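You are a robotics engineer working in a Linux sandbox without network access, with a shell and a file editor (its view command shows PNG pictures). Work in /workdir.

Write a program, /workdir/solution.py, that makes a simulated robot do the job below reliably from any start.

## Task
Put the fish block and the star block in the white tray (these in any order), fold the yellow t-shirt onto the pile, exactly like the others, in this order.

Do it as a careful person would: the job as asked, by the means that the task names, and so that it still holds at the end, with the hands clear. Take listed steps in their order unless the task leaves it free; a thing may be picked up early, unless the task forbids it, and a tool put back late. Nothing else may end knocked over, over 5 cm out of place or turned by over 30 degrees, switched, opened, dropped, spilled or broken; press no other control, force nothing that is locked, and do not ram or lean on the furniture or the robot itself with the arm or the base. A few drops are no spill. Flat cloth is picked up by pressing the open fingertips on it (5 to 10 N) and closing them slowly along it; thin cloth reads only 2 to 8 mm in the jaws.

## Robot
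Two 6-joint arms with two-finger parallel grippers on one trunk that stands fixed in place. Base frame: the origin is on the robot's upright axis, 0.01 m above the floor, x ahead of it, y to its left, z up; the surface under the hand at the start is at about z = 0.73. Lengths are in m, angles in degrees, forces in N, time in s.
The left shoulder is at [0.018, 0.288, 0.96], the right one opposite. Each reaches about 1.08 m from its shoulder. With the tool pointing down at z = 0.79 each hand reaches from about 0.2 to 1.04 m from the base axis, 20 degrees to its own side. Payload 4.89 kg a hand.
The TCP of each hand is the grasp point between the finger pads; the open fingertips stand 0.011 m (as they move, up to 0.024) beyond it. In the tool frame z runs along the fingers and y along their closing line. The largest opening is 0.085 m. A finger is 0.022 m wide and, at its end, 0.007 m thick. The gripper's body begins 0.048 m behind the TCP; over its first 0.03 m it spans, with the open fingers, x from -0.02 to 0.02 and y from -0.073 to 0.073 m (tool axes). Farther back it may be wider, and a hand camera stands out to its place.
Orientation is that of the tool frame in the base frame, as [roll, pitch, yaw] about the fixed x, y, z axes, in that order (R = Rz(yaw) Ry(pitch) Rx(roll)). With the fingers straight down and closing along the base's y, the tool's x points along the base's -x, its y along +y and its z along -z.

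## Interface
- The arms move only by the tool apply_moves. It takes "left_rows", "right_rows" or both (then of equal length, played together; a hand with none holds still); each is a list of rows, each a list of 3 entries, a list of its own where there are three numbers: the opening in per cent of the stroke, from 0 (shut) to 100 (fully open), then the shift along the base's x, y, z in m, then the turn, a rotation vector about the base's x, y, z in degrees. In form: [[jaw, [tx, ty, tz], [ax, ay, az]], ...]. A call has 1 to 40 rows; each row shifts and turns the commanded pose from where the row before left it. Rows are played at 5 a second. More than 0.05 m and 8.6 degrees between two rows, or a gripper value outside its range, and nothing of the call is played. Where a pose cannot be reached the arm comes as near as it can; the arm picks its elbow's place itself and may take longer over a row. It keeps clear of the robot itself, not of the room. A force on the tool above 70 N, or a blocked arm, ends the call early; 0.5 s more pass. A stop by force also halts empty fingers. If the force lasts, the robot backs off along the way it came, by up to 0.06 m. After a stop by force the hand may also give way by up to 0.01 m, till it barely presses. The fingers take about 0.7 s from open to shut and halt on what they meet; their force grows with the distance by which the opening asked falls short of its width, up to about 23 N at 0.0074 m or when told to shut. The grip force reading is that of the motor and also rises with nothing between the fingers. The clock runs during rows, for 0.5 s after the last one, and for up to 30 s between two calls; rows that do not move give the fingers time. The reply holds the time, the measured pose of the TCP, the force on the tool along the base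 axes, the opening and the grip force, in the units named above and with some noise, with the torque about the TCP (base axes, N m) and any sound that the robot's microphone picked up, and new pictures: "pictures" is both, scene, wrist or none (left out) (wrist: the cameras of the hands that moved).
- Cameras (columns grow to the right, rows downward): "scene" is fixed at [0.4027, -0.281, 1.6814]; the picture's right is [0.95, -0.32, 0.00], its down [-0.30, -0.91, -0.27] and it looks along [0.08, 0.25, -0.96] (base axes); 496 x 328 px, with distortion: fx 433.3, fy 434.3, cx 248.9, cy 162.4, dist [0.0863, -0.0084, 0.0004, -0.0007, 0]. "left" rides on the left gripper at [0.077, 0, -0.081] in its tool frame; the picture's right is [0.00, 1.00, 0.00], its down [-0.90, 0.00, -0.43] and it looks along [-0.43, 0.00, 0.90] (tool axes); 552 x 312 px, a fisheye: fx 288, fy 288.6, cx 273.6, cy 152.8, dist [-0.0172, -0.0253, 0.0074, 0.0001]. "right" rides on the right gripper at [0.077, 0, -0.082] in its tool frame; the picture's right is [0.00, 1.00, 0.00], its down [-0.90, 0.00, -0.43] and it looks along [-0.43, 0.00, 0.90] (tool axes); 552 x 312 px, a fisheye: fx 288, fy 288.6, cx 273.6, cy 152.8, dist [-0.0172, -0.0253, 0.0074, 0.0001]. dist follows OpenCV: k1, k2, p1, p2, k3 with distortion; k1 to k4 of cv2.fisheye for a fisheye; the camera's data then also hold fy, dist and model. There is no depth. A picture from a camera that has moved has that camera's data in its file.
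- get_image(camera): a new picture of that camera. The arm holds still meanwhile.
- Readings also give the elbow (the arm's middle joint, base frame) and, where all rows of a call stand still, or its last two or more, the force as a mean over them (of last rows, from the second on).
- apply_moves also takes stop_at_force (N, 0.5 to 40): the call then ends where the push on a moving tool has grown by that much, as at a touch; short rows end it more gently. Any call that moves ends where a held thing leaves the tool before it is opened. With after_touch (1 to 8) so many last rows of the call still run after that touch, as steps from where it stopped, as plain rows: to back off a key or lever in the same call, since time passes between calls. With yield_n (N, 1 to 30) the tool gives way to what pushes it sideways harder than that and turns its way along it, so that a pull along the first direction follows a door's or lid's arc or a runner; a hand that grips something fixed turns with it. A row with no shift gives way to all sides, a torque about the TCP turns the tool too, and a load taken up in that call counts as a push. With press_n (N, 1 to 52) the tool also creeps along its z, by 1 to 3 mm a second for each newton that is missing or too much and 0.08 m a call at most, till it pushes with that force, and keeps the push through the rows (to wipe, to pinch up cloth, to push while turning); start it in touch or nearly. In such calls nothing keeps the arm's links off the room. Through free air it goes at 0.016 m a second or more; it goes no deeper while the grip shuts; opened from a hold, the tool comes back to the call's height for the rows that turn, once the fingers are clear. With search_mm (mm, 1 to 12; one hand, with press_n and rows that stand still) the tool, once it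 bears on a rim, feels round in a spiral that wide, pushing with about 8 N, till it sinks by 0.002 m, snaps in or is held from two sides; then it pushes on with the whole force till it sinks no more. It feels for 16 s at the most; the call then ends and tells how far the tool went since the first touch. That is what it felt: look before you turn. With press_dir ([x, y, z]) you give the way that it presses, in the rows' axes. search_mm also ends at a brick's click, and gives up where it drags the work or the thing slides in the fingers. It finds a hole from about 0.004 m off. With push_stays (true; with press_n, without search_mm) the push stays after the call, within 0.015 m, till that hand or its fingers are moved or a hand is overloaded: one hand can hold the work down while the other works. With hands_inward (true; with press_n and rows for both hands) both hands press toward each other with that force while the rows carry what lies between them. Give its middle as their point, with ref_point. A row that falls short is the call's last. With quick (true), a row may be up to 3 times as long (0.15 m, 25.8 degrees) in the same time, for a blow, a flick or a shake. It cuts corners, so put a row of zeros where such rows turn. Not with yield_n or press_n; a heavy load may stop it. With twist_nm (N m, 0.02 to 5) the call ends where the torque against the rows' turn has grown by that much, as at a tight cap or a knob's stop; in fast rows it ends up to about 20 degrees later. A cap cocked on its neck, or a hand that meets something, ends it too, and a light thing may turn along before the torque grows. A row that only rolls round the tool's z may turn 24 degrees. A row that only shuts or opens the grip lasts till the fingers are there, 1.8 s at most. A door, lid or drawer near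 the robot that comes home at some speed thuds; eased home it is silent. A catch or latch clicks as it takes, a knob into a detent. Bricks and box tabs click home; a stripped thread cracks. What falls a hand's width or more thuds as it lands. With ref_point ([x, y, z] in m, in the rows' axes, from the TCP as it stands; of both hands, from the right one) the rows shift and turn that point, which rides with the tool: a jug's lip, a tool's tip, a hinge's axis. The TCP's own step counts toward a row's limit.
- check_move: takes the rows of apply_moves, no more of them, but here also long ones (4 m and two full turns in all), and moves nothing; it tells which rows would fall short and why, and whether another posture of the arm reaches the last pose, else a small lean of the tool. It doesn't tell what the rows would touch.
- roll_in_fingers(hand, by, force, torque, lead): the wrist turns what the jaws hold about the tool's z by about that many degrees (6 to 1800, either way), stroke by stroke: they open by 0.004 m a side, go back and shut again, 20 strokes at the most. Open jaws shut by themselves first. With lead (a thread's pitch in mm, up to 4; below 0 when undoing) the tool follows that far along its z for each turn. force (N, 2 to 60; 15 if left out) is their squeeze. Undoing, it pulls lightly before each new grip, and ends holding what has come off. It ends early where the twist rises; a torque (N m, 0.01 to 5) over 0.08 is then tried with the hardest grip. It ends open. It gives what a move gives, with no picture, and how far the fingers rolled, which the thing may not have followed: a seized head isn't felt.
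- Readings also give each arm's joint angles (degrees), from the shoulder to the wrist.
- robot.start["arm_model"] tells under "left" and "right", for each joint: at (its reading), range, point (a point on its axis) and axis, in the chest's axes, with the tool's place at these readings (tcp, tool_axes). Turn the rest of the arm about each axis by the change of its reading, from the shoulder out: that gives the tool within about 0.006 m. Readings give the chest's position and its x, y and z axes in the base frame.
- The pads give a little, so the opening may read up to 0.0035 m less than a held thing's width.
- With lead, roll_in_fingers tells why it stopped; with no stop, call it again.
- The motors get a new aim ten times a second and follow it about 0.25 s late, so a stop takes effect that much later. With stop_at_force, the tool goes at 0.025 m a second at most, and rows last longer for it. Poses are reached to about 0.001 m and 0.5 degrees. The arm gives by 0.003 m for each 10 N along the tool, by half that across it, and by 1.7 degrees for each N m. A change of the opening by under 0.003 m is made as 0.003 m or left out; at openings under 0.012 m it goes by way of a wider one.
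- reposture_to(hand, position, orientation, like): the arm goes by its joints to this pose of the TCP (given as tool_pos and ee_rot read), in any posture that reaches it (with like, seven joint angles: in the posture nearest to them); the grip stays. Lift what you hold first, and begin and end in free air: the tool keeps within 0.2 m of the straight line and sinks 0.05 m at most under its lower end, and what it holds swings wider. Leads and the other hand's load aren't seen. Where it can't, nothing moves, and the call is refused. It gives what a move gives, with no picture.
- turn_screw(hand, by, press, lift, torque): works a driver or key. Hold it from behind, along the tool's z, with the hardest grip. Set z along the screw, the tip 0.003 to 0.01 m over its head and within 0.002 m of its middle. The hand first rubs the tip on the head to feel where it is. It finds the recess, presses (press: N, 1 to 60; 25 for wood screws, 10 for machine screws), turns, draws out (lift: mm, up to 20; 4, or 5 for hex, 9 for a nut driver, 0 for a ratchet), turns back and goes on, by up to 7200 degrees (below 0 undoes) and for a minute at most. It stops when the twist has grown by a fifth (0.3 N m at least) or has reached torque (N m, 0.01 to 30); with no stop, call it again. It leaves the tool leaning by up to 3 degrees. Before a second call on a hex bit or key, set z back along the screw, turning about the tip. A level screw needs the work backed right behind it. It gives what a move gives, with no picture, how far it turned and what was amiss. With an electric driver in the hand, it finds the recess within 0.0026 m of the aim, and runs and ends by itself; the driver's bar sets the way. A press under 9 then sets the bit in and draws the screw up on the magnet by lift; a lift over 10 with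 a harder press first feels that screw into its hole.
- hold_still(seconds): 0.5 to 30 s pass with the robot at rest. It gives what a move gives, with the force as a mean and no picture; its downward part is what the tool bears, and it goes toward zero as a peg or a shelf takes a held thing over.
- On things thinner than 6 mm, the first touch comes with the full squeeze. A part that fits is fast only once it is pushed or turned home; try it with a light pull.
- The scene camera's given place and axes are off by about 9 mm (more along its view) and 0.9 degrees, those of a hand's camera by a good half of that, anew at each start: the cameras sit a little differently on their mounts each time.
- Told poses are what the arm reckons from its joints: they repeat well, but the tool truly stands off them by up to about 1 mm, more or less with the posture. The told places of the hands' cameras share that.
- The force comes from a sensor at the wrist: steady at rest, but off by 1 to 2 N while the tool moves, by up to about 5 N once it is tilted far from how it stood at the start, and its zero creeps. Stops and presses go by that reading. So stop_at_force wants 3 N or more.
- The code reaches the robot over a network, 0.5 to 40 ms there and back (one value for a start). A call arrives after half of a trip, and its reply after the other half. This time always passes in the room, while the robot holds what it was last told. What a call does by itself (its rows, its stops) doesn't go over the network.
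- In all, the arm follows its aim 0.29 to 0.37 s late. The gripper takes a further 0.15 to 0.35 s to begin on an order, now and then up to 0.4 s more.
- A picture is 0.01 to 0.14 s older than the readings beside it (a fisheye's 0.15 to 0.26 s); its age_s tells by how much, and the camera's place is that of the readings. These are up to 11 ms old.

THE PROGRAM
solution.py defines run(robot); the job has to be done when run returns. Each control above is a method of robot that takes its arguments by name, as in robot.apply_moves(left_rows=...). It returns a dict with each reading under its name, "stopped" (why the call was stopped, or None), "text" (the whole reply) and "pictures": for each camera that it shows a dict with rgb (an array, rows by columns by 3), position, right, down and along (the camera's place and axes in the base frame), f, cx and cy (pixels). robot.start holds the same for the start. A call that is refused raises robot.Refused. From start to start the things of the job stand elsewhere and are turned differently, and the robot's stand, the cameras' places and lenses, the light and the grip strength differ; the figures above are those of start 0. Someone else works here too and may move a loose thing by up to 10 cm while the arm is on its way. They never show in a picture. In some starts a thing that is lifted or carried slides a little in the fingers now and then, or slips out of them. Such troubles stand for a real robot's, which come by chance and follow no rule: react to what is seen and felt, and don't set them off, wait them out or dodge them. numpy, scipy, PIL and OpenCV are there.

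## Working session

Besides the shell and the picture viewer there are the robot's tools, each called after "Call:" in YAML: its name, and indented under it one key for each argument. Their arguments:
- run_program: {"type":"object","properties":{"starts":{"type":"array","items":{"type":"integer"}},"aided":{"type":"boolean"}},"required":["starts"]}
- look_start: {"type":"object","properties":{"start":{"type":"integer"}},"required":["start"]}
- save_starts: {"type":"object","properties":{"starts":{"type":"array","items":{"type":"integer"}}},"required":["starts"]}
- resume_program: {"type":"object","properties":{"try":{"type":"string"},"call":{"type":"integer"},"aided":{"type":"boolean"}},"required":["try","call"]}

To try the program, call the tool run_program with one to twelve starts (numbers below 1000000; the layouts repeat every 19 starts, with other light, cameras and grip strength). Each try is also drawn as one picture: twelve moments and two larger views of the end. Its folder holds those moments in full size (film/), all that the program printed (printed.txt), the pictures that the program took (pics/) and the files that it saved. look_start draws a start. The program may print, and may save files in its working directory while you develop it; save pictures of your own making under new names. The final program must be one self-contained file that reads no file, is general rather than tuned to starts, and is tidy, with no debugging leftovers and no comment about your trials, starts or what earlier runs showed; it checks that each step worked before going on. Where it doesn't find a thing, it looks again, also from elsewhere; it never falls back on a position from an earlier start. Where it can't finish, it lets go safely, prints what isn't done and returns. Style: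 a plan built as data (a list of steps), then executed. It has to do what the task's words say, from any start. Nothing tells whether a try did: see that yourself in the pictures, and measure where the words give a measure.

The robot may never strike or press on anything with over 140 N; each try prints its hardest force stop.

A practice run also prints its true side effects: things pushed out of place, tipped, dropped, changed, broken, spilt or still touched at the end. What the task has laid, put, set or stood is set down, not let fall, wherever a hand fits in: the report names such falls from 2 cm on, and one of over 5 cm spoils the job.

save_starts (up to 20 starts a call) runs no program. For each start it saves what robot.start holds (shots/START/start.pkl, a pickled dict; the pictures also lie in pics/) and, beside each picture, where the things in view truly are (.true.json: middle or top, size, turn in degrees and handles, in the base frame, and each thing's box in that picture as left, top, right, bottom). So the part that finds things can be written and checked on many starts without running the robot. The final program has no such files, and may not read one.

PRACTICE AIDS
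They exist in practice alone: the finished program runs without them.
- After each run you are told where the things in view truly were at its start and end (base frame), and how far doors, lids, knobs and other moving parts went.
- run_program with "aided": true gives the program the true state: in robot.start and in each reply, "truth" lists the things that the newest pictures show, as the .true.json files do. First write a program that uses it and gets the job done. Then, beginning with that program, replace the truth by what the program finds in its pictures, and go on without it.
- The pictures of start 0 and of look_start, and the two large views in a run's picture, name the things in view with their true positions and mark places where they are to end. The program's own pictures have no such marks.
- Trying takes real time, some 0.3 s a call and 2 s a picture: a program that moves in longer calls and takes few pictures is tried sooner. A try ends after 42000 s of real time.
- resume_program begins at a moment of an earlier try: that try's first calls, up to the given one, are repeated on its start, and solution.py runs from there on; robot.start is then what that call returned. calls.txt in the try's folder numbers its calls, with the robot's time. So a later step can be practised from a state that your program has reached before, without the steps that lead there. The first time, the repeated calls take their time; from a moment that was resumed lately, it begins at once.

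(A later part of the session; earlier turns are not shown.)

Call:
run_program:
  starts: [376,1,6,22,13,14,15,17,8,5,0,2]
  aided: true

```text
start 376: the program ran to its end; ended at 313 s after 163 calls; force stops 0; side effects: none; picture: runs/033_start376/film.png
truly, at the start (base frame, m): fish block middle [0.443, 0.259, 0.745], turned 180.0 degrees; white tray top [0.415, 0.126, 0.735], turned -173.0 degrees; star block middle [0.34, 0.256, 0.745], turned -175.0 degrees; yellow t-shirt middle [0.387, -0.091, 0.765], its own corners (two of the hem, then the upper outer ends) [[0.358, 0.007, 0.734], [0.352, -0.085, 0.732], [0.314, -0.158, 0.735], [0.484, -0.059, 0.732]], the middle of its top edge [0.426, -0.186, 0.741], 23% lying open; boat block middle [0.374, 0.086, 0.749], turned -173.0 degrees; print block tray middle [0.415, 0.126, 0.736], turned -173.0 degrees
truly, at the end (base frame, m): fish block middle [0.449, 0.166, 0.749], turned -174.0 degrees; white tray top [0.408, 0.128, 0.735], turned -174.0 degrees; star block middle [0.362, 0.155, 0.749], turned -174.0 degrees; yellow t-shirt middle [1.041, 0.197, 0.788], its own corners (two of the hem, then the upper outer ends) [[1.09, 0.143, 0.782], [1.023, 0.109, 0.785], [1.026, 0.17, 0.78], [1.079, 0.164, 0.78]], the middle of its top edge [1.062, 0.097, 0.777], 29% lying open; print block tray middle [0.408, 0.128, 0.736], turned -174.0 degrees; boat block middle [0.369, 0.088, 0.749], turned -174.0 degrees

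start 1: the program ran to its end; ended at 299 s after 159 calls; force stops 0; side effects: none; picture: runs/033_start1/film.png
truly, at the start (base frame, m): fish block middle [0.659, 0.144, 0.754], turned -140.0 degrees; white tray top [0.731, 0.049, 0.745], turned -144.0 degrees; star block middle [0.573, 0.113, 0.754], turned -146.0 degrees; yellow t-shirt middle [0.815, -0.163, 0.774], its own corners (two of the hem, then the upper outer ends) [[0.732, -0.103, 0.744], [0.784, -0.18, 0.742], [0.798, -0.261, 0.744], [0.872, -0.079, 0.741]], the middle of its top edge [0.904, -0.215, 0.751], 23% lying open; print block tray middle [0.731, 0.049, 0.746], turned -144.0 degrees; boat block middle [0.715, -0.006, 0.758], turned -144.0 degrees
truly, at the end (base frame, m): fish block middle [0.746, 0.101, 0.758], turned -143.0 degrees; white tray top [0.732, 0.049, 0.745], turned -144.0 degrees; star block middle [0.678, 0.049, 0.758], turned -143.0 degrees; yellow t-shirt middle [1.07, 0.49, 0.798], its own corners (two of the hem, then the upper outer ends) [[1.158, 0.491, 0.795], [1.116, 0.426, 0.797], [1.062, 0.437, 0.794], [1.078, 0.492, 0.795]], the middle of its top edge [1.156, 0.449, 0.789], 28% lying open

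start 6: the program ran to its end; ended at 315 s after 167 calls; force stops 0; side effects: none; picture: runs/033_start6/film.png
truly, at the start (base frame, m): fish block middle [0.58, -0.216, 0.756], turned 171.0 degrees; white tray top [0.569, -0.343, 0.746], turned -174.0 degrees; star block middle [0.495, -0.207, 0.756], turned -165.0 degrees; yellow t-shirt middle [0.528, -0.561, 0.776], its own corners (two of the hem, then the upper outer ends) [[0.494, -0.465, 0.745], [0.493, -0.557, 0.743], [0.457, -0.632, 0.746], [0.623, -0.526, 0.743]], the middle of its top edge [0.57, -0.655, 0.753], 23% lying open; boat block middle [0.527, -0.383, 0.76], turned -174.0 degrees; print block tray middle [0.569, -0.343, 0.747], turned -174.0 degrees
truly, at the end (base frame, m): fish block middle [0.61, -0.31, 0.76], turned -173.0 degrees; white tray top [0.572, -0.349, 0.746], turned -172.0 degrees; star block middle [0.522, -0.322, 0.76], turned -172.0 degrees; yellow t-shirt middle [1.089, -0.22, 0.799], its own corners (two of the hem, then the upper outer ends) [[1.138, -0.272, 0.793], [1.109, -0.306, 0.799], [1.043, -0.23, 0.797], [1.132, -0.243, 0.795]], the middle of its top edge [1.139, -0.302, 0.791], 29% lying open; boat block middle [0.531, -0.389, 0.76], turned -172.0 degrees; print block tray middle [0.572, -0.349, 0.747], turned -172.0 degrees

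start 22: the program ran to its end; ended at 303 s after 167 calls; force stops 0; side effects: none; picture: runs/033_start22/film.png
truly, at the start (base frame, m): fish block middle [0.528, -0.237, 0.746], turned 159.0 degrees; white tray top [0.453, -0.369, 0.737], turned 173.0 degrees; star block middle [0.44, -0.234, 0.746], turned 173.0 degrees; yellow t-shirt middle [0.382, -0.554, 0.766], its own corners (two of the hem, then the upper outer ends) [[0.371, -0.453, 0.736], [0.349, -0.542, 0.734], [0.297, -0.607, 0.737], [0.483, -0.541, 0.734]], the middle of its top edge [0.402, -0.655, 0.743], 23% lying open; boat block middle [0.405, -0.398, 0.75], turned 173.0 degrees; print block tray middle [0.453, -0.369, 0.738], turned 173.0 degrees
truly, at the end (base frame, m): fish block middle [0.499, -0.339, 0.75], turned 173.0 degrees; white tray top [0.453, -0.367, 0.737], turned 173.0 degrees; star block middle [0.414, -0.329, 0.75], turned 172.0 degrees; yellow t-shirt middle [1.017, -0.353, 0.791], its own corners (two of the hem, then the upper outer ends) [[1.014, -0.448, 0.788], [0.969, -0.42, 0.787], [0.968, -0.376, 0.786], [1.064, -0.349, 0.787]], the middle of its top edge [0.999, -0.445, 0.785], 26% lying open; boat block middle [0.404, -0.396, 0.75], turned 173.0 degrees; print block tray middle [0.453, -0.367, 0.738], turned 173.0 degrees

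start 13: the program ran to its end; ended at 297 s after 159 calls; force stops 0; side effects: none; picture: runs/033_start13/film.png
truly, at the start (base frame, m): fish block middle [0.683, 0.067, 0.75], turned 159.0 degrees; white tray top [0.563, -0.002, 0.74], turned 134.0 degrees; star block middle [0.607, 0.141, 0.75], turned 145.0 degrees; yellow t-shirt middle [0.42, -0.143, 0.77], its own corners (two of the hem, then the upper outer ends) [[0.462, -0.05, 0.74], [0.397, -0.116, 0.738], [0.32, -0.145, 0.74], [0.513, -0.183, 0.737]], the middle of its top edge [0.386, -0.241, 0.747], 23% lying open; boat block middle [0.506, 0.006, 0.754], turned 134.0 degrees; print block tray middle [0.563, -0.002, 0.742], turned 134.0 degrees
truly, at the end (base frame, m): fish block middle [0.616, -0.009, 0.754], turned 133.0 degrees; white tray top [0.563, -0.002, 0.74], turned 133.0 degrees; star block middle [0.555, 0.052, 0.754], turned 133.0 degrees; yellow t-shirt middle [0.983, -0.423, 0.794], its own corners (two of the hem, then the upper outer ends) [[0.948, -0.476, 0.795], [0.913, -0.442, 0.791], [0.96, -0.412, 0.798], [0.966, -0.465, 0.787]], the middle of its top edge [0.899, -0.472, 0.779], 29% lying open

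start 14: the program ran to its end; ended at 299 s after 159 calls; force stops 0; side effects: none; picture: runs/033_start14/film.png
truly, at the start (base frame, m): fish block middle [0.768, -0.018, 0.746], turned 139.0 degrees; white tray top [0.653, -0.089, 0.736], turned 130.0 degrees; star block middle [0.729, 0.045, 0.746], turned 136.0 degrees; yellow t-shirt middle [0.492, -0.224, 0.766], its own corners (two of the hem, then the upper outer ends) [[0.546, -0.138, 0.736], [0.473, -0.194, 0.734], [0.393, -0.213, 0.736], [0.579, -0.276, 0.733]], the middle of its top edge [0.445, -0.316, 0.743], 23% lying open; boat block middle [0.597, -0.077, 0.75], turned 130.0 degrees; print block tray middle [0.653, -0.089, 0.738], turned 130.0 degrees
truly, at the end (base frame, m): fish block middle [0.703, -0.101, 0.75], turned 129.0 degrees; white tray top [0.651, -0.089, 0.736], turned 129.0 degrees; star block middle [0.65, -0.033, 0.75], turned 129.0 degrees; yellow t-shirt middle [1.018, -0.514, 0.789], its own corners (two of the hem, then the upper outer ends) [[0.979, -0.577, 0.786], [0.94, -0.524, 0.788], [0.969, -0.478, 0.787], [1.001, -0.557, 0.787]], the middle of its top edge [0.925, -0.55, 0.778], 30% lying open

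start 15: the program ran to its end; ended at 282 s after 159 calls; force stops 0; side effects: none; picture: runs/033_start15/film.png
truly, at the start (base frame, m): fish block middle [0.735, 0.254, 0.751], turned 135.0 degrees; white tray top [0.621, 0.18, 0.741], turned 142.0 degrees; star block middle [0.66, 0.325, 0.751], turned 140.0 degrees; yellow t-shirt middle [0.449, 0.047, 0.771], its own corners (two of the hem, then the upper outer ends) [[0.497, 0.136, 0.74], [0.428, 0.075, 0.738], [0.349, 0.051, 0.741], [0.539, 0.0, 0.738]], the middle of its top edge [0.408, -0.048, 0.748], 23% lying open; boat block middle [0.564, 0.181, 0.755], turned 142.0 degrees; print block tray middle [0.621, 0.18, 0.742], turned 142.0 degrees
truly, at the end (base frame, m): fish block middle [0.675, 0.183, 0.755], turned 142.0 degrees; white tray top [0.621, 0.182, 0.741], turned 142.0 degrees; star block middle [0.608, 0.235, 0.755], turned 143.0 degrees; yellow t-shirt middle [1.11, -0.213, 0.795], its own corners (two of the hem, then the upper outer ends) [[1.114, -0.292, 0.794], [1.077, -0.259, 0.789], [1.057, -0.243, 0.791], [1.133, -0.228, 0.791]], the middle of its top edge [1.073, -0.308, 0.781], 29% lying open; boat block middle [0.565, 0.183, 0.755], turned 142.0 degrees; print block tray middle [0.621, 0.182, 0.742], turned 142.0 degrees

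start 17: the program ran to its end; ended at 310 s after 168 calls; force stops 0; side effects: none; picture: runs/033_start17/film.png
truly, at the start (base frame, m): fish block middle [0.677, 0.146, 0.752], turned -145.0 degrees; white tray top [0.73, 0.015, 0.743], turned -136.0 degrees; star block middle [0.582, 0.076, 0.752], turned -149.0 degrees; yellow t-shirt middle [0.85, -0.146, 0.772], its own corners (two of the hem, then the upper outer ends) [[0.767, -0.087, 0.742], [0.82, -0.164, 0.74], [0.834, -0.244, 0.743], [0.907, -0.062, 0.739]], the middle of its top edge [0.94, -0.198, 0.749], 23% lying open; print block tray middle [0.73, 0.015, 0.744], turned -136.0 degrees; boat block middle [0.722, -0.042, 0.756], turned -136.0 degrees
truly, at the end (base frame, m): fish block middle [0.739, 0.069, 0.756], turned -137.0 degrees; white tray top [0.731, 0.015, 0.743], turned -136.0 degrees; star block middle [0.677, 0.008, 0.756], turned -136.0 degrees; yellow t-shirt middle [1.1, 0.415, 0.796], its own corners (two of the hem, then the upper outer ends) [[1.152, 0.347, 0.793], [1.095, 0.328, 0.798], [1.051, 0.396, 0.792], [1.123, 0.377, 0.787]], the middle of its top edge [1.12, 0.322, 0.794], 27% lying open

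start 8: the program ran to its end; ended at 289 s after 158 calls; force stops 0; side effects: none; picture: runs/033_start8/film.png
truly, at the start (base frame, m): fish block middle [0.613, 0.036, 0.745], turned -143.0 degrees; white tray top [0.646, -0.094, 0.735], turned -142.0 degrees; star block middle [0.548, -0.012, 0.745], turned -134.0 degrees; yellow t-shirt middle [0.74, -0.287, 0.765], its own corners (two of the hem, then the upper outer ends) [[0.651, -0.236, 0.734], [0.71, -0.307, 0.732], [0.732, -0.386, 0.735], [0.788, -0.198, 0.732]], the middle of its top edge [0.833, -0.33, 0.742], 23% lying open; print block tray middle [0.646, -0.094, 0.737], turned -142.0 degrees; boat block middle [0.632, -0.149, 0.749], turned -142.0 degrees
truly, at the end (base frame, m): fish block middle [0.663, -0.044, 0.749], turned -147.0 degrees; white tray top [0.647, -0.093, 0.735], turned -142.0 degrees; star block middle [0.592, -0.094, 0.749], turned -142.0 degrees; yellow t-shirt middle [1.0, 0.346, 0.788], its own corners (two of the hem, then the upper outer ends) [[1.071, 0.323, 0.787], [1.019, 0.275, 0.787], [1.0, 0.306, 0.787], [1.044, 0.329, 0.78]], the middle of its top edge [1.054, 0.268, 0.778], 28% lying open; boat block middle [0.633, -0.148, 0.749], turned -142.0 degrees

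start 5: the program ran to its end; ended at 321 s after 166 calls; force stops 0; side effects: none; picture: runs/033_start5/film.png
truly, at the start (base frame, m): fish block middle [0.512, 0.181, 0.746], turned 179.0 degrees; white tray top [0.47, 0.035, 0.736], turned -179.0 degrees; star block middle [0.383, 0.163, 0.746], turned 156.0 degrees; yellow t-shirt middle [0.469, -0.171, 0.765], its own corners (two of the hem, then the upper outer ends) [[0.438, -0.074, 0.735], [0.434, -0.166, 0.733], [0.397, -0.24, 0.736], [0.565, -0.137, 0.733]], the middle of its top edge [0.51, -0.266, 0.742], 23% lying open
truly, at the end (base frame, m): fish block middle [0.513, 0.066, 0.75], turned -179.0 degrees; white tray top [0.47, 0.034, 0.736], turned -179.0 degrees; star block middle [0.426, 0.067, 0.75], turned -179.0 degrees; yellow t-shirt middle [1.012, 0.095, 0.789], its own corners (two of the hem, then the upper outer ends) [[1.06, 0.047, 0.794], [1.005, 0.013, 0.786], [0.967, 0.066, 0.785], [1.049, 0.089, 0.793]], the middle of its top edge [1.04, 0.003, 0.778], 29% lying open

start 0: the program ran to its end; ended at 298 s after 159 calls; force stops 0; side effects: none; picture: runs/033_start0/film.png
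truly, at the start (base frame, m): fish block middle [0.74, -0.067, 0.744], turned 130.0 degrees; white tray top [0.607, -0.126, 0.734], turned 135.0 degrees; star block middle [0.65, 0.019, 0.744], turned 164.0 degrees; yellow t-shirt middle [0.457, -0.282, 0.764], its own corners (two of the hem, then the upper outer ends) [[0.508, -0.194, 0.734], [0.437, -0.253, 0.732], [0.357, -0.274, 0.734], [0.546, -0.331, 0.731]], the middle of its top edge [0.413, -0.376, 0.741], 23% lying open; boat block middle [0.551, -0.119, 0.748], turned 135.0 degrees; print block tray middle [0.607, -0.126, 0.736], turned 135.0 degrees
truly, at the end (base frame, m): fish block middle [0.658, -0.134, 0.748], turned 135.0 degrees; white tray top [0.604, -0.127, 0.734], turned 135.0 degrees; star block middle [0.596, -0.074, 0.748], turned 135.0 degrees; yellow t-shirt middle [1.027, -0.506, 0.788], its own corners (two of the hem, then the upper outer ends) [[0.963, -0.559, 0.789], [0.939, -0.494, 0.784], [0.997, -0.456, 0.786], [1.002, -0.528, 0.78]], the middle of its top edge [0.934, -0.535, 0.777], 28% lying open; boat block middle [0.547, -0.12, 0.748], turned 135.0 degrees

start 2: the program ran to its end; ended at 320 s after 177 calls; force stops 0; side effects: none; picture: runs/033_start2/film.png
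truly, at the start (base frame, m): fish block middle [0.757, 0.219, 0.747], turned 148.0 degrees; white tray top [0.675, 0.117, 0.737], turned 146.0 degrees; star block middle [0.67, 0.276, 0.747], turned 137.0 degrees; yellow t-shirt middle [0.511, -0.034, 0.766], its own corners (two of the hem, then the upper outer ends) [[0.517, 0.068, 0.736], [0.48, -0.017, 0.734], [0.419, -0.072, 0.737], [0.612, -0.038, 0.734]], the middle of its top edge [0.514, -0.137, 0.743], 23% lying open; boat block middle [0.618, 0.114, 0.751], turned 146.0 degrees; print block tray middle [0.675, 0.117, 0.738], turned 146.0 degrees
truly, at the end (base frame, m): fish block middle [0.728, 0.122, 0.751], turned 146.0 degrees; white tray top [0.675, 0.119, 0.737], turned 146.0 degrees; star block middle [0.657, 0.169, 0.751], turned 146.0 degrees; yellow t-shirt middle [1.189, -0.015, 0.79], its own corners (two of the hem, then the upper outer ends) [[1.199, -0.095, 0.783], [1.144, -0.058, 0.787], [1.109, -0.044, 0.789], [1.196, -0.039, 0.791]], the middle of its top edge [1.167, -0.116, 0.778], 30% lying open
```

```bash
cd /workdir && cat src/a_arm.py
```

```text
"""Put two blocks in the white tray, then fold the yellow t-shirt onto its pile.

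A hand's pose is the array [x, y, z, tilt_x, tilt_y, yaw, jaw]: the place of the
fingertips, the way the fingers point off the vertical (degrees), the turn about
them (degrees; at 0 they close along y) and the opening (per cent).
"""
import itertools
from dataclasses import dataclass

import cv2
import numpy as np
from scipy import ndimage, optimize, stats
from scipy.spatial.transform import Rotation

HANDS = ("left", "right")
OTHER = {"left": "right", "right": "left"}
INWARD = {"left": -1.0, "right": 1.0}
ARM_AXIS = {"left": np.array([0.06, 0.42, 0.96]), "right": np.array([0.06, -0.42, 0.96])}
UPPER_ARM, FOREARM = 0.425, 0.392
EASY_STRETCH, FULL_STRETCH, LEAST_STRETCH = 0.803, 0.815, 0.18
CAMERA, CAMERA_SLANT = np.array([0.077, 0.0, -0.081]), 25.5
IMPOSSIBLE = 1000.0
UP = np.array([0.0, 0.0, 1.0])
XY, Z, TILT, YAW, JAW = slice(0, 2), 2, slice(3, 5), 5, 6


class Trouble(Exception):
    """A step cannot be done, or did not work."""


class NoWay(Trouble):
    """The hands cannot get to the poses asked."""


# ---------------------------------------------------------------- geometry

def length(v):
    return np.linalg.norm(v, axis=-1)


def unit(v):
    v = np.asarray(v, float)
    return v / (length(v)[..., None] + 1e-12)


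def heading(angle):
    return np.stack([np.cos(np.radians(angle)), np.sin(np.radians(angle))], -1)


def bearing(v):
    return np.degrees(np.arctan2(v[..., 1], v[..., 0]))


def wrap(angle, period=360.0):
    return (angle + period / 2) % period - period / 2


@dataclass
class Frame:
    """A place and a direction on the table, or an array of them."""
    origin: np.ndarray
    angle: float

    @property
    def axes(self):
        return heading(np.add.outer(self.angle, [0.0, 90.0]))

    @property
    def pivot(self):
        return self.origin[..., None, :] if np.ndim(self.angle) else self.origin

    def at(self, local):
        return self.pivot + np.asarray(local, float) @ self.axes

    def local(self, points):
        return (np.asarray(points, float) - self.pivot) @ np.swapaxes(self.axes, -1, -2)

    def outside(self, size, points):
        """How far the points lie outside a rectangle of this size round the frame."""
        return (abs(self.local(points)) - np.asarray(size) / 2).max(-1)


def rectangle(size, count=2):
    """Points along the edges of a rectangle round the origin, so many to an edge."""
    grid = np.array(list(itertools.product(np.linspace(-0.5, 0.5, count), repeat=2)))
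    return grid[abs(grid).max(-1) == 0.5] * size


def pose(xy, z, tilt=(0.0, 0.0), yaw=0.0, jaw=0.0):
    return np.array([xy[0], xy[1], z, tilt[0], tilt[1], yaw, jaw], float)


def altered(poses, up=0.0, jaw=None):
    poses = np.array(poses, float)
    poses[..., Z] += up
    if jaw is not None:
        poses[..., JAW] = jaw
    return poses


def tool_frame(poses):
    """The TCP's place and the tool's axes at these poses."""
    q = np.reshape(poses, (-1, 7))
    tilt = Rotation.from_rotvec(np.c_[q[:, 4], -q[:, 3], np.zeros(len(q))], degrees=True)
    spin = Rotation.from_rotvec(np.outer(q[:, YAW], UP), degrees=True)
    axes = (tilt * spin).as_matrix() * [-1.0, 1.0, -1.0]
    finger = 0.024 - 0.013 * (np.clip(q[:, JAW], 0, 100) / 100) ** 2.2
    tcp = q[:, :3] - axes[:, :, 2] * finger[:, None]
    tcp[:, Z] += 0.009 * abs(axes[:, 2, 0]) + (0.000425 * q[:, JAW] + 0.005) * abs(axes[:, 2, 1])
    shape = np.shape(poses)[:-1]
    return tcp.reshape(shape + (3,)), axes.reshape(shape + (3, 3))


def pose_of_tool(hand, tcp, axes, jaw):
    """The inverse of tool_frame, with the yaw that this hand's wrist can take."""
    tilt = unit(axes[:2, 2]) * np.degrees(np.arccos(np.clip(-axes[2, 2], -1, 1)))
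    upright = Rotation.from_rotvec([-tilt[1], tilt[0], 0], degrees=True).as_matrix() @ axes
    ahead = bearing(tcp - ARM_AXIS[hand])
    result = pose(tcp, tcp[Z], tilt, ahead + wrap(bearing(-upright[:, 0]) - ahead), jaw)
    result[:3] += tcp - tool_frame(result)[0]
    return result


# ---------------------------------------------------------------- the arms

class Posture:
    """How an arm stands at the given poses of its hand."""

    RADII = np.array([0.05, 0.055, 0.04, 0.04, 0.04, 0.04, 0.02, 0.014, 0.022])

    def __init__(self, hand, poses):
        self.hand = hand
        self.jaw = np.asarray(poses)[..., JAW, None]
        self.tcp, self.axes = tool_frame(poses)
        self.wrist = self.tcp - 0.242 * self.axes[..., 2]
        out = (self.wrist - ARM_AXIS[hand])[..., XY]
        swing = bearing(out) - INWARD[hand] * np.degrees(np.arcsin(np.minimum(1, 0.134 / length(out))))
        self.ahead = np.concatenate([heading(swing), np.zeros(np.shape(swing) + (1,))], -1)
        across = np.cross(UP, self.ahead)
        self.inward = INWARD[hand] * across
        self.link = unit(np.cross(self.axes[..., 2], across))
        self.forearm_end = self.wrist - 0.1 * self.link - 0.127 * self.inward
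        self.stretch = length(self.forearm_end - ARM_AXIS[hand])

    def possible(self):
        """Within the joints' ranges and clear of the trunk."""
        roll = np.degrees(np.arccos(np.clip(-(self.axes[..., 0] * self.link).sum(-1), -1, 1)))
        return ((self.stretch < FULL_STRETCH) & (self.stretch > LEAST_STRETCH)
                & (roll < 168) & (self.tcp[..., 0] > 0.28))

    def capsules(self):
        """The ends of the rods that stand for upper arm, elbow, forearm, wrist, gripper and camera."""
        x, y, z = np.moveaxis(self.axes, -1, 0)
        span = self.forearm_end - ARM_AXIS[self.hand]
        bend = (self.stretch ** 2 + UPPER_ARM ** 2 - FOREARM ** 2) / (2 * UPPER_ARM * self.stretch)
        rise = np.arctan2(span[..., Z], (span * self.ahead).sum(-1)) + np.arccos(np.clip(bend, -1, 1))
        elbow = ARM_AXIS[self.hand] + UPPER_ARM * (np.cos(rise)[..., None] * self.ahead
                                                   + np.sin(rise)[..., None] * UP)
        knuckles, tips, camera = self.tcp - 0.07 * z, self.tcp + 0.005 * z, self.tcp + 0.077 * x - 0.09 * z
        rods = [(ARM_AXIS[self.hand] + 0.138 * self.inward, elbow + 0.138 * self.inward),
                (elbow + 0.147 * self.inward, elbow - 0.003 * self.inward),
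                (elbow, self.forearm_end),
                (self.forearm_end - 0.02 * self.inward, self.forearm_end + 0.12 * self.inward),
                (self.wrist - 0.12 * self.link, self.wrist),
                (self.wrist - 0.02 * z, self.tcp - 0.1 * z),
                (knuckles - 0.05 * y, knuckles + 0.05 * y),
                (tips - 0.000425 * self.jaw * y, tips + 0.000425 * self.jaw * y),
                (camera, camera - 0.02 * z)]
        return np.stack([rod[0] for rod in rods], -2), np.stack([rod[1] for rod in rods], -2)


def segment_distance(a, b, c, d):
    u, v, w = b - a, d - c, a - c
    uu, uv, vv, uw, vw = [(p * q).sum(-1) + 1e-12 for p, q in ((u, u), (u, v), (v, v), (u, w), (v, w))]
    s = np.clip((uv * vw - vv * uw) / (uu * vv - uv * uv + 1e-14), 0, 1)
    t = np.clip((uv * s + vw) / vv, 0, 1)
    s = np.clip((uv * t - uw) / uu, 0, 1)
    return length(w + s[..., None] * u - t[..., None] * v)


def arm_gap(poses):
    """The free space between the two arms; poses holds those of both hands."""
    a, b = (end[..., :, None, :] for end in Posture("left", poses["left"]).capsules())
    c, d = (end[..., None, :, :] for end in Posture("right", poses["right"]).capsules())
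    return (segment_distance(a, b, c, d) - Posture.RADII[:, None] - Posture.RADII).min((-1, -2))


def keep_apart(tracks):
    """Whether the arms stay clear of each other all the way along these tracks."""
    between = {hand: np.linspace(track[:-1], track[1:], 5) for hand, track in tracks.items()}
    return len(tracks) == 1 or arm_gap(between).min() > 0.008


def within_reach(hand, poses, most=60.0, stretch=EASY_STRETCH):
    """The poses with the fingers pointed outward as far as the arm needs to get there."""
    poses = np.asarray(poses, float)
    extra = np.arange(0.0, most + 1, 2.0)
    outward = unit(poses[..., XY] - ARM_AXIS[hand][XY])
    trials = np.repeat(poses[..., None, :], len(extra), -2)
    trials[..., TILT] += extra[:, None] * outward[..., None, :]
    best = np.maximum(Posture(hand, trials).stretch, stretch).argmin(-1)
    return np.take_along_axis(trials, np.asarray(best)[..., None, None], -2)[..., 0, :]


def hand_options(hand, track, partner, closing, floor):
    """The best ways (costs, tracks) for one hand to hold itself along a track."""
    leans = np.array([0.0] if partner is None else [0.0, 8.0, 16.0, 26.0])
    leaning = np.repeat(track[None], len(leans), 0)
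    if partner is not None:
        leaning[..., TILT] += leans[:, None, None] * unit(partner[:, XY] - track[:, XY])
    leaning = within_reach(hand, leaning)
    ahead = bearing(track[:, XY] - ARM_AXIS[hand][XY])
    yaws = np.ravel(np.add.outer(closing, [90.0, -90.0]))
    middle = (ahead - track[:, YAW]).mean()
    trials = np.repeat(leaning[:, None], len(yaws), 1)
    trials[..., YAW] += (middle + wrap(yaws - middle))[:, None]
    arm = Posture(hand, trials)
    twist = abs(trials[..., YAW] - ahead).max(-1)
    camera = (arm.tcp + arm.axes @ CAMERA)[..., Z].min(-1) - floor
    slant = length(trials[..., TILT] - track[:, TILT]) * np.where(track[:, Z] > floor + 0.15, 0.4, 1.0)
    cost = (slant[..., 0] ** 2 / 60 + slant.max(-1) ** 2 / 100 + 200 * arm.axes[..., 0, 2, 1] ** 2
            + twist / 40 + IMPOSSIBLE * (~arm.possible().all(-1) | (twist > 160) | (camera < 0.04)))
    order = cost.argsort(-1)[:, :8]
    rows = np.arange(len(leans))[:, None]
    return cost[rows, order].ravel(), trials[rows, order].reshape(-1, len(track), 7)


@dataclass
class Stroke:
    """Tracks of fingertips, one for each hand used, from taking hold to letting go.

    The tracks' yaws are turns from the first pose on; closing lists, for each
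    track, the directions in which the fingers may close at that pose.
    """
    tracks: list
    closing: list
    speed: float = 0.12
    jaw: float = 45.0
    in_turn: bool = False

    def assigned(self, floor, hands=None):
        """The cost of the best sharing among the hands, and each hand's poses."""
        tracks = np.asarray(self.tracks, float)
        partners = tracks[::-1] if len(tracks) == 2 else [None]
        best = (IMPOSSIBLE, None)
        for order in [hands] if hands else itertools.permutations(HANDS, len(tracks)):
            costs, ways = zip(*[hand_options(*each, floor) for each in zip(order, tracks, partners, self.closing)])
            if sum(cost.min() for cost in costs) >= best[0]:
                continue
            total = costs[0]
            if len(tracks) == 2:
                first, second = [np.concatenate([way, altered(way[:, [0, -1]], 0.07)], 1) for way in ways]
                gap = arm_gap({order[0]: first[:, None], order[1]: second[None]}).min(-1)
                total = total[:, None] + costs[1] + 600 * np.maximum(0.025 - gap, 0) + IMPOSSIBLE * (gap < 0.008)
            for pick in zip(*np.unravel_index(total.argsort(None)[:20], total.shape)):
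                poses = {hand: way[k] for hand, way, k in zip(order, ways, pick)}
                if total[pick] < best[0] and keep_apart(poses):
                    best = (total[pick], poses)
        return best


def viewing_poses(hand, now, target, height, aims, twists):
    """The cost and the poses from which a hand's camera sees the target from as nearly above as it can.

    aims: how far below the picture's middle the target lies at each pose, in degrees.
    """
    out = target[XY] - ARM_AXIS[hand][XY]
    yaws = sorted(bearing(out) + np.array(twists), key=lambda yaw: 2 * abs(yaw - now[YAW]) + abs(yaw - bearing(out)))
    for back in (0.0, 0.03, -0.05, 0.06, -0.1, 0.1, 0.15, -0.15, 0.2, 0.26, 0.33, 0.4, 0.5, 0.65, 0.8):
        eye = target + np.r_[-back * unit(out), height]
        sight = unit(target - eye)
        for yaw in yaws:
            x = -np.r_[heading(yaw), 0.0]
            x = unit(x - sight * (x @ sight))
            nods = Rotation.from_rotvec(np.outer(CAMERA_SLANT + np.array(aims), [0, 1, 0]), degrees=True).as_matrix()
            poses = np.array([pose_of_tool(hand, eye - axes @ CAMERA, axes, 100.0)
                              for axes in np.column_stack([x, np.cross(sight, x), sight]) @ nods])
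            arm = Posture(hand, poses)
            if arm.possible().all() and 0.24 < arm.stretch.min() and arm.stretch.max() < 0.805:
                return 5 * abs(back) + length(out), poses
    return IMPOSSIBLE, []


def stations(tracks):
    """Tracks by hand as a list of stations, each with one pose for every hand."""
    return [dict(zip(tracks, poses)) for poses in zip(*tracks.values())]


class Arms:
    """Moves the hands through poses."""

    def __init__(self, robot):
        self.robot = robot
        self.reply = robot.start
        self.now = {hand: self.measured(hand, min(100.0, self.width(hand) / 0.00085)) for hand in HANDS}

    def width(self, hand):
        return self.reply[hand + "_width"]

    def force(self, hand):
        return np.array(self.reply[hand + "_contact_force"])

    def measured(self, hand, jaw):
        axes = Rotation.from_euler("xyz", self.reply[hand + "_ee_rot"], degrees=True).as_matrix()
        return pose_of_tool(hand, np.array(self.reply[hand + "_tool_pos"]), axes, jaw)

    def sampled(self, route, speed, spin):
        """Both hands' poses, one for each row, from where they are along a list of stations."""
        path = {hand: [self.now[hand]] for hand in HANDS}
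        for station in route:
            steps = {hand: station.get(hand, path[hand][-1]) - path[hand][-1] for hand in HANDS}
            seconds = max(max(length(step[:3]) / station.get("speed", speed),
                              (length(step[TILT]) + abs(step[YAW])) / spin) for step in steps.values())
            count = max(station.get("rows", 1), int(np.ceil(5 * seconds)))
            for hand, step in steps.items():
                path[hand].extend(path[hand][-1] + np.outer(np.arange(1, count + 1) / count, step))
        return {hand: np.array(poses) for hand, poses in path.items()}

    def fitted(self, route, speed, spin):
        path = self.sampled(route, speed, spin)
        for hand in HANDS:
            if any(hand in station for station in route):
                path[hand][1:] = within_reach(hand, path[hand][1:], 30.0, FULL_STRETCH - 0.001)
        return path

    def is_clear(self, route):
        path = self.fitted(route, 0.15, 40.0)
        gap = arm_gap(path)
        moving = [hand for hand in HANDS if any(hand in station for station in route)]
        return (gap[1:].min() > min(0.007, gap[0] - 0.002)
                and all(Posture(hand, path[hand][1:]).possible().all() for hand in moving))

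    def move(self, route, speed=0.22, spin=42.0, **options):
        """Play a list of stations; tells whether the hands got to its end."""
        path = self.fitted(route, speed, spin)
        hands = [hand for hand in HANDS if any(hand in station for station in route)]
        rows = {}
        for hand in hands:
            tcp, axes = tool_frame(path[hand])
            shifts = np.diff(tcp, axis=0)
            turns = Rotation.from_matrix(axes[1:] @ axes[:-1].transpose(0, 2, 1)).as_rotvec(degrees=True)
            if length(shifts).max() > 0.0499 or length(turns).max() > 8.59:
                options["quick"] = True
            jaws = np.clip(path[hand][1:, JAW], 0, 100).round(3)
            rows[hand] = [list(row) for row in zip(jaws.tolist(), shifts.round(6).tolist(), turns.round(4).tolist())]
        total = len(rows[hands[0]])
        for first in range(0, total, 40):
            self.reply = self.robot.apply_moves(
                **{hand + "_rows": rows[hand][first:first + 40] for hand in hands}, **options)
            cut_short = bool(self.reply["stopped"]) or "out of reach" in self.reply["text"]
            for hand in hands:
                aim = path[hand][min(first + 40, total)]
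                reached = self.measured(hand, aim[JAW])
                astray = cut_short or "press_n" in options or length(reached[:3] - aim[:3]) > 0.005
                self.now[hand] = reached if astray else aim
            if cut_short:
                return False
        return True

    def follow(self, route, speed):
        """Play a list of stations; where that is cut short, go on with those beyond the nearest."""
        while route and not self.move(route, speed, 60.0):
            misses = [sum(length(q[:3] - self.now[hand][:3]) for hand, q in station.items()) for station in route]
            route = route[np.argmin(misses) + 1:]

    def here(self, hands, up=0.0, jaw=None):
        return {hand: altered(self.now[hand], up, jaw) for hand in hands}

    def pinch(self, hands, in_turn):
        """Press the open fingertips on the cloth and shut them along it; in_turn: one hand pins it for the other."""
        shut = {}
        for hand in hands:
            tcp, axes = tool_frame(self.now[hand])
            shut[hand] = pose_of_tool(hand, tcp + 0.0002 * axes[:, 0], axes, 0.0)
        first = [{"left": shut["left"]}, {"rows": 3}] if in_turn else []
        self.move([{**self.here(hands), "rows": 2}, *first, shut, {"rows": 2}], press_n=7)

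    def let_go(self, hands, jaw, up):
        opened, raised = self.here(hands, 0.001, jaw), self.here(hands, up, jaw)
        for _ in range(3):
            if self.move([opened, {"rows": 3}, raised]):
                return

    def rest_pose(self, hand, z, out=0.7):
        return pose((0.45, -out * INWARD[hand]), z, jaw=self.now[hand][JAW])

    def go(self, goal, height, speed=0.5, wait=0):
        """Travel to the goal poses by a way that is this high at least; speed is that of the last stretch."""
        for skipped in (0, 3, 8):
            routes = itertools.chain(self.routes_to(goal, height), self.routes_to(goal, height - 0.045))
            route = next(itertools.islice(routes, skipped, None), None)
            if route is None:
                break
            if self.move(route + [{**goal, "speed": speed}] + [{}] * wait, 0.5, 100.0):
                return
            if self.reply["stopped"]:
                raise Trouble("an arm was held up on its way")
        raise NoWay("the arms are in each other's way")

    def routes_to(self, goal, height):
        """Ways to above the goal poses that keep the arms apart, the simplest first."""
        def raised(poses):
            return {hand: within_reach(hand, altered(q, max(0.0, height - q[Z])), 30.0, FULL_STRETCH - 0.004)
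                    for hand, q in poses.items()}

        def drawn_back(hand, way):
            q = start[hand].copy()
            q[XY] += way * unit(self.rest_pose(hand, 0.0, 0.5)[XY] - q[XY])
            return q

        def detours(origin):
            yield []
            yield from ([{hand: end[hand]}] for hand in goal)
            for share, out in itertools.product((0.3, 0.6, 1.0), (0.4, 0.7)):
                aside = {hand: q + share * (self.rest_pose(hand, q[Z], out) - q) for hand, q in origin.items()}
                yield [aside]
                for hand in goal:
                    yield [{OTHER[hand]: aside[OTHER[hand]]}, {hand: end[hand]}]
                    yield [aside, {hand: end[hand]}]

        start, end = raised(self.now), raised(goal)
        lift = {hand: q for hand, q in start.items() if q[Z] > self.now[hand][Z] + 0.002}
        escapes = [{hand: drawn_back(hand, way) for hand in hands}
                   for way in (0.1, 0.3) for hands in (HANDS, HANDS[:1], HANDS[1:])]
        for escape in [{}] + escapes:
            for detour in detours({**start, **escape}):
                route = [station for station in (lift, escape, *detour, end) if station]
                if self.is_clear(route + [goal]):
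                    yield route
```

```bash
cd /workdir && cat src/c_plan.py
```

```text
# ---------------------------------------------------------------- strokes

FOLDED_WIDTH = 0.165
SLOTS = rectangle([0.086, 0.066])


def side_by_side(frame, z, across, path):
    """Parallel tracks at these distances across the frame, through (distance along it, height)."""
    return [[pose(frame.at([along, each]), z + up) for along, up in path] for each in across]


def arch(start, end, z, rise, landing, rolls=(0.0, 0.0)):
    """A track that turns cloth over; rolls: by how many degrees the fingers point at the crease, first and last."""
    return [pose(start + (end - start) * (1 - np.cos(np.pi * share)) / 2,
                 z + landing * share + rise * length(end - start) / 2 * np.sin(np.pi * share),
                 unit(end - start) * (rolls[0] - share * sum(rolls)))
            for share in np.linspace(0.0, 1.0, 7)]


def drawing_out(cuff, place, z):
    """Draw one cuff of the crumpled shirt to another place."""
    return Stroke([arch(cuff, place, z, 0.5, 0.008)], [bearing(place - cuff) + np.array([45, 90, 135])])


def spreading(cuffs, work, z):
    """Lift the shirt by its cuffs, draw them apart and drape it face down."""
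    start = Frame(cuffs.mean(0), bearing(cuffs[0] - cuffs[1]) - 90)
    turn, shift = wrap(work.angle - start.angle), work.at([0.32, 0.0]) - start.origin
    draping = side_by_side(work, z, (0.2125, -0.2125), [(0.32, 0.36), (0.32, 0.29), (0.18, 0.11), (0.04, 0.01)])
    tracks = []
    for side, cuff, drape in zip((1, -1), cuffs, np.array(draping)):
        inward = unit(start.origin - cuff)
        lean = inward * np.interp(arm_distances(cuff).min(), (0.3, 0.42), (-5.0, 15.0))
        drape[:, YAW] = turn
        swing = [pose(Frame(start.origin + share * shift, start.angle + share * turn).at([0.0, side * half]),
                      z + 0.38, yaw=share * turn) for share, half in ((0.15, 0.16), (0.45, 0.18), (0.75, 0.19))]
        tracks.append([pose(cuff, z, lean), pose(cuff - 0.025 * inward, z + 0.25, lean), *swing, *drape])
    tracks = np.array(tracks)
    tracks[:, 1:5, 0] += np.maximum(0.0, 0.31 - tracks[:, 1:5, 0].min(0))
    return Stroke(tracks, start.angle + np.array([[45, 60, 75, 90], [135, 150, 165, 180]]), speed=0.22)


def shaking_out(corners, work, z):
    """Hang the shirt from the corners of its hem and drape it again, collar first."""
    path = [(0.15, 0.2), (-0.02, 0.39), (0.01, 0.33), (0.17, 0.12), (0.34, 0.012)]
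    tracks = [[pose(corner, z)] + drape for corner, drape in zip(corners, side_by_side(work, z, (0.13, -0.13), path))]
    return Stroke(tracks, [work.angle + 90] * 2, speed=0.2)


def side_fold(cloth, side, crease, z, jaw=36.0):
    """Turn one side in along a crease this far from the frame's middle, the sleeve a little deeper.

    The pinch slides the shirt outward by half the opening, which the crease has to follow.
    """
    tracks = []
    for along, taper in ((SLEEVE, 0.004), (cloth.far_corner(side)[0] - 0.017, 0.0)):
        across = cloth.edge(min(along, cloth.length - 0.03), side) - side * 0.004
        end = 2 * side * (crease + 0.00036 * jaw - taper) - across
        tracks.append(arch(*cloth.frame.at([[along, across], [along, end]]), z + 0.002, 0.9, 0.007, (0.0, 32.0)))
    return Stroke(tracks, [cloth.frame.angle + 90] * 2, jaw=jaw)


def cross_fold(cloth, z, inset=0.027):
    """Bring the shoulders over onto the hem."""
    tracks = []
    for side in (1, -1):
        ends = [[inset, cloth.edge(0.05, side) - side * 0.02],
                [cloth.length - inset, side * (cloth.width(0.05) / 2 - 0.017)]]
        tracks.append(arch(*cloth.frame.at(ends), z + 0.004, 0.75, 0.012, (25.0, 25.0)))
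    return Stroke(tracks, [cloth.frame.angle + 90] * 2, speed=0.2)


def carrying(cloth, pile, z):
    """Lift the folded shirt by its crease, trail its collar onto the pile and lay the rest down behind it."""
    path = [(0.15, 0.03), (0.125, 0.1), (0.055, 0.11), (-0.01, 0.075), (-0.07, 0.016)]
    half = cloth.width(0.03) / 2 - 0.022
    tracks = np.array(side_by_side(pile, z + PILE_HEIGHT, (half, -half), path))
    tracks[..., TILT] = 15 * pile.axes[0]
    across = [cloth.edge(0.03, side) - side * 0.022 for side in (1, -1)]
    holds = [pose(cloth.frame.at([cloth.end(each, -1) + 0.012, each]), z + 0.004) for each in across]
    return Stroke([[hold, *track] for hold, track in zip(holds, tracks)], [cloth.frame.angle] * 2, speed=0.1, jaw=55.0)


def stowing(block, tray, others, z):
    """The hand's poses that take a block low over the rim to a free corner of the tray."""
    def room(points):
        return min(other.outside(BLOCK_SIDE, points).min() for other in others)

    def want(clearance, enough):
        return max(0.0, enough - clearance) + (clearance < 0.002)

    options = []
    for slot, closing, quarter in itertools.product(tray.at(SLOTS), (block.angle, block.angle + 90), (0, 90, -90)):
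        turn = wrap(tray.angle - closing, 90.0) + quarter
        taking = Frame(block.origin, closing).at(rectangle([0.082, 0.024], 3))
        leaving = Frame(slot, closing + turn).at(rectangle([0.072, 0.024], 3))
        on_table = tray.outside(WHITE_TRAY, taking).min() > 0.004
        cost = (2000 * want(room(slot + rectangle([0.046, 0.046], 3) @ tray.axes), 0.012)
                + 500 * (want(room(taking), 0.02) + want(room(leaving), 0.015))
                + 300 * max(0.0, 0.035 - room(np.linspace(block.origin, slot, 9)))
                + 20 * length(slot - block.origin) + abs(turn) / 50 + 4 * (not on_table))
        low = z + (0.006 if on_table else 0.014)
        floor = 0.0 if tray.outside(WHITE_TRAY, block.origin) < -0.02 else 0.004
        track = [pose(block.origin, low), pose(block.origin, low + 0.035), pose(slot, low + 0.035, yaw=turn),
                 pose(slot, low + floor, yaw=turn)]
        options += [(cost + effort, poses) for effort, poses in rigid_holds(altered(track, jaw=40.0), closing, z)]
    cost, poses = min(options, key=lambda option: option[0])
    if cost >= IMPOSSIBLE:
        raise Trouble("no hand can take the block to a free place in the tray")
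    return poses


def rigid_holds(track, closing, z):
    """For each hand, the cost and the poses of moving a rigid thing, the fingers' slant to it kept."""
    for hand in HANDS:
        tilts = within_reach(hand, track, stretch=0.811)[:, TILT]
        worst = length(tilts).argmax()
        slanted = track.copy()
        slanted[:, TILT] = length(tilts[worst]) * heading(bearing(tilts[worst]) + track[:, YAW] - track[worst, YAW])
        cost, poses = Stroke([slanted], [closing]).assigned(z, [hand])
        yield cost + length(tilts[worst]) ** 2 / 40, poses


# ---------------------------------------------------------------- room on the table

CREASE, DOCK_BEHIND_CREASE = 0.18, 0.15
SHIRT_ROOM = np.array([(-0.02, 0.08), (0.04, 0.2), (0.14, 0.2), (0.26, 0.17), (0.39, 0.17), (0.39, 0.05)])
WORK_OUTLINE = np.r_[SHIRT_ROOM, SHIRT_ROOM * [1, -1], rectangle(STOCK_TRAY, 3) + [CREASE - DOCK_BEHIND_CREASE, 0]]
WORK_HOLDS = [((-0.04, 0.07), (-0.04, -0.07)), ((0.35, 0.07), (0.35, -0.07)),
              ((0.1, 0.18), (0.35, 0.14)), ((0.1, -0.18), (0.35, -0.14))]
STOCK_GRIPS = [(end * 0.123, across, 0.0) for end in (1, -1) for across in (-0.078, 0.0, 0.078)]


@dataclass
class Tray:
    """A tray: where it belongs, where it is, and the places (x, y, closing) where its rim can be gripped."""
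    size: np.ndarray
    home: Frame
    frame: Frame
    grips: list

    def outline(self):
        return self.frame.at(rectangle(self.size, 6))


def free_grips(tray, blocks):
    """The places on the white tray's rim that have no block behind them."""
    (long, short), fractions = WHITE_TRAY / 2 - 0.002, (-0.6, -0.3, 0.0, 0.3, 0.6)
    grips = [grip for side in (1, -1) for each in fractions
             for grip in ((side * long, each * short, 0.0), (each * long, side * short, 90.0))]
    fingers = [Frame(tray.at(grip[:2]), tray.angle + grip[2]).at(rectangle([0.036, 0.022], 3)) for grip in grips]
    return [grip for grip, points in zip(grips, fingers)
            if all(block.outside(BLOCK_SIDE, points).min() > 0.006 for block in blocks)]


def arm_distances(points):
    return np.stack([length(points - ARM_AXIS[hand][XY]) for hand in HANDS], -1)


def tray_ways(table, tray, goal, obstacles):
    """Free ways for a tray to the goal, each as (cost, four rows of x, y, angle), the best first."""
    chance, count = np.random.default_rng(0), 1500
    start = np.r_[tray.frame.origin, tray.frame.angle]
    change = np.tile(np.r_[goal.origin - start[XY], wrap(goal.angle - start[2])], (count, 1, 1))
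    if abs(change[0, 0, 2]) > 130:
        change[1::2, 0, 2] -= 360 * np.sign(change[0, 0, 2])
    shares = np.tile(np.linspace(0.0, 1.0, 4)[:, None], (count, 1, 3))
    shares[2:, 1:3, 2] = np.sort(np.clip(chance.uniform(-1, 2, (count - 2, 2)), 0, 1))
    ways = start + shares * change
    ways[2:, 1:3, XY] += chance.normal(size=(count - 2, 2, 2)) * chance.uniform(0, 0.2, (count - 2, 1, 1))
    legs = np.diff(ways, axis=1)
    steps = ways[:, :-1, None] + np.linspace(0.0, 1.0, 8)[:, None] * legs[:, :, None]
    frames = Frame(steps[..., XY], steps[..., 2])
    room = np.minimum(frames.outside(tray.size, obstacles).min(-1),
                      table.margin(frames.at(rectangle(tray.size))).min(-1) + 0.01)
    grips = frames.at(np.array(tray.grips)[:, XY])
    reach = (arm_distances(grips) + (grips[..., :1] < 0.3)).max(2).min((-1, -2))
    travel, turn = length(legs[..., XY]), abs(legs[..., 2])
    costs = (travel + (travel + turn / 400) * 150 * np.maximum(0.04 - room, 0).mean(-1)
             + np.maximum(reach - 0.9, 0) * (turn / 10 + 3 * travel)).sum(-1)
    tightest = min(0.012, room[0, 0, 0] - 0.002, room[0, -1, -1] - 0.002)
    free = np.flatnonzero((room.min((1, 2)) > tightest) & (reach.max(-1) < 1.075))
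    return [(costs[k], ways[k]) for k in free[costs[free].argsort()[:6]]]


def along_way(way):
    """Frames at short steps along a way."""
    steps = np.concatenate([way[:1]] + [np.linspace(a, b, 7)[1:] for a, b in zip(way, way[1:])])
    return Frame(steps[:, XY], steps[:, 2])


def dragging(table, tray, goal, obstacles, missed=()):
    """The hand's poses that slide a tray as far toward the goal as one grip on its rim allows.

    missed: places where a grip has failed.
    """
    for _, way in tray_ways(table, tray, goal, obstacles):
        for count in (4, 3, 2):
            frames, options = along_way(way[:count]), []
            for *place, closing in tray.grips:
                track = np.array([pose(point, table.z + 0.0055, yaw=angle - way[0, 2])
                                  for point, angle in zip(frames.at([place])[:, 0], frames.angle)])
                doubt = 10 * sum(length(track[0, XY] - each) < 0.03 for each in missed)
                options += [(cost + doubt, poses) for cost, poses in rigid_holds(track, way[0, 2] + closing, table.z)]
            cost, poses = min(options, key=lambda option: option[0])
            far_out = arm_distances(frames.at(np.array(tray.grips)[:, XY])).min((1, 2)).max() > 0.92
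            if cost < (IMPOSSIBLE if count == 2 or far_out and np.ptp(frames.angle) < 12 else 12):
                return poses
    raise Trouble("a tray is out of reach, or its way is not free")


def dock_of(work):
    """Where the pile will stand when a shirt that was spread in this frame is laid on it."""
    return Frame(work.at([CREASE - DOCK_BEHIND_CREASE, 0.0]), work.angle)


def near_side(work):
    """The side of the shirt, 1 for left or -1 for right, that lies nearer to the robot."""
    return 1 if work.local([0.0, 0.0])[1] > 0 else -1


def planned_shape(work, first, last, width):
    return work.at(rectangle([last - first, width], 40) + [(first + last) / 2, 0.0])


def effort(work, cuffs, z):
    """How awkward all the strokes are for a shirt that is spread in this frame and lies just as planned."""
    body, sleeves, strip, packet = [planned_shape(work, *each) for each in (
        (0.0, 0.37, 0.29), (0.05, 0.14, 0.35), (0.0, 0.37, 0.17), (CREASE, 0.37, 0.17))]
    flat, strip, packet = [Cloth(points, work.angle) for points in (np.r_[body, sleeves], strip, packet)]
    total = 0.0
    for stroke in (cross_fold(strip, z), carrying(packet, dock_of(work), z),
                   side_fold(flat, 1, FOLDED_WIDTH / 2, z), side_fold(flat, -1, FOLDED_WIDTH / 2, z),
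                   shaking_out(work.at([[0.3, 0.13], [0.3, -0.13]]), work, z), spreading(cuffs, work, z)):
        if total < IMPOSSIBLE:
            total += stroke.assigned(z)[0]
    return total


def likely_workplaces(table, stock):
    """Frames to spread the shirt in: on the table, off the pile, and in easy reach of both hands."""
    places = np.stack(np.meshgrid(np.arange(0.3, 1.0, 0.02), np.arange(-0.7, 0.7, 0.02)), -1).reshape(-1, 2)
    found = []
    for angle in np.arange(-180.0, 180.0, 7.5):
        works = Frame(places, np.full(len(places), angle))
        outline = works.at(WORK_OUTLINE)
        room = np.minimum(table.margin(outline), stock.frame.outside(stock.size, outline) - 0.02).min(-1)
        cost = 0.5 * np.maximum(0.045 - room, 0) + IMPOSSIBLE * (room < 0.015)
        for pair in map(works.at, WORK_HOLDS):
            strain = np.maximum(abs(arm_distances(pair) - 0.6) - 0.18, 0) ** 2
            cost += np.minimum(strain[:, 0, 0] + strain[:, 1, 1], strain[:, 0, 1] + strain[:, 1, 0])
            cost += IMPOSSIBLE * (pair[..., 0].min(-1) < 0.33)
        found.append((cost.min(), Frame(places[cost.argmin()], angle)))
    return [work for cost, work in sorted(found, key=lambda each: each[0])[:40] if cost < IMPOSSIBLE]


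def parking(table, white, busy, obstacles):
    """The cost and the frame of the nearest place that keeps the white tray off the busy points."""
    if white.frame.outside(white.size, busy).min() > 0.045:
        return 0.0, white.frame
    places = table.patch.points[::6, ::6].reshape(-1, 2)
    places = places[(table.margin(places) > 0.09) & (places[:, 0] > 0.3)]
    frames = Frame(places, np.full(len(places), white.frame.angle))
    room = np.minimum(frames.outside(white.size, np.r_[busy, obstacles]).min(-1),
                      table.margin(frames.at(rectangle(white.size))).min(-1) + 0.02)
    reach = arm_distances(frames.at(np.array(white.grips)[:, XY])).min((1, 2))
    costs = (length(places - white.frame.origin) + 15 * np.maximum(0.07 - room, 0) + 10 * np.maximum(reach - 0.85, 0)
             + IMPOSSIBLE * ((room < 0.03) | (reach > 0.99)))
    for k in costs.argsort()[:4]:
        place = Frame(places[k], white.frame.angle)
        for cost, _ in tray_ways(table, white, place, obstacles):
            return 0.3 + costs[k] + cost, place
    return IMPOSSIBLE, None


def arrangement(table, white, stock, heap, cuffs):
    """The frame to spread the shirt in, and the place for the white tray meanwhile."""
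    efforts = [(effort(work, cuffs, table.z), work) for work in likely_workplaces(table, stock)]
    best = (IMPOSSIBLE, None, None)
    for strain, work in sorted(efforts, key=lambda each: each[0])[:14]:
        if strain + 8 >= best[0]:
            break
        ways = tray_ways(table, stock, dock_of(work), planned_shape(work, CREASE, 0.37, 0.2)[::7])
        outline = work.at(WORK_OUTLINE)
        busy = [outline, (outline + outline.mean(0)) / 2]
        busy += [along_way(way).at(rectangle(stock.size, 3)).reshape(-1, 2) for _, way in ways[:1]]
        busy += [cuffs + 0.03 * unit(cuffs - cuffs[::-1])]
        cost, place = parking(table, white, np.concatenate(busy), np.r_[heap, stock.outline()])
        total = strain + 10 * (cost + (ways[0][0] if ways else 40.0))
        if total < best[0]:
            best = (total, work, place)
    if best[1] is None:
        raise Trouble("there is no room on the table where both hands can fold")
    return best[1:]


def reachable_cuffs(cuffs):
    """The cuffs' places; one that its hand cannot get at is drawn out toward that hand.

    The pull is short or long, since a middling one draws the other cuff under the heap.
    """
    distances = arm_distances(cuffs)
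    hands = HANDS if distances.diagonal().max() < distances[::-1].diagonal().max() + 0.03 else HANDS[::-1]
    inward = [ARM_AXIS[hand][XY] for hand in hands] - cuffs
    sleeves = bearing(cuffs - cuffs[::-1])
    ways = heading(sleeves + np.clip(wrap(bearing(inward) - sleeves), -45, 45))
    gains = np.maximum((ways * unit(inward)).sum(-1), 0.5)
    pulls = np.where(length(inward) > 1.035, (length(inward) - 1.02) / gains, 0.0)
    return cuffs + ways * np.where(pulls > 0.08, np.maximum(pulls, 0.18), pulls)[:, None]
```

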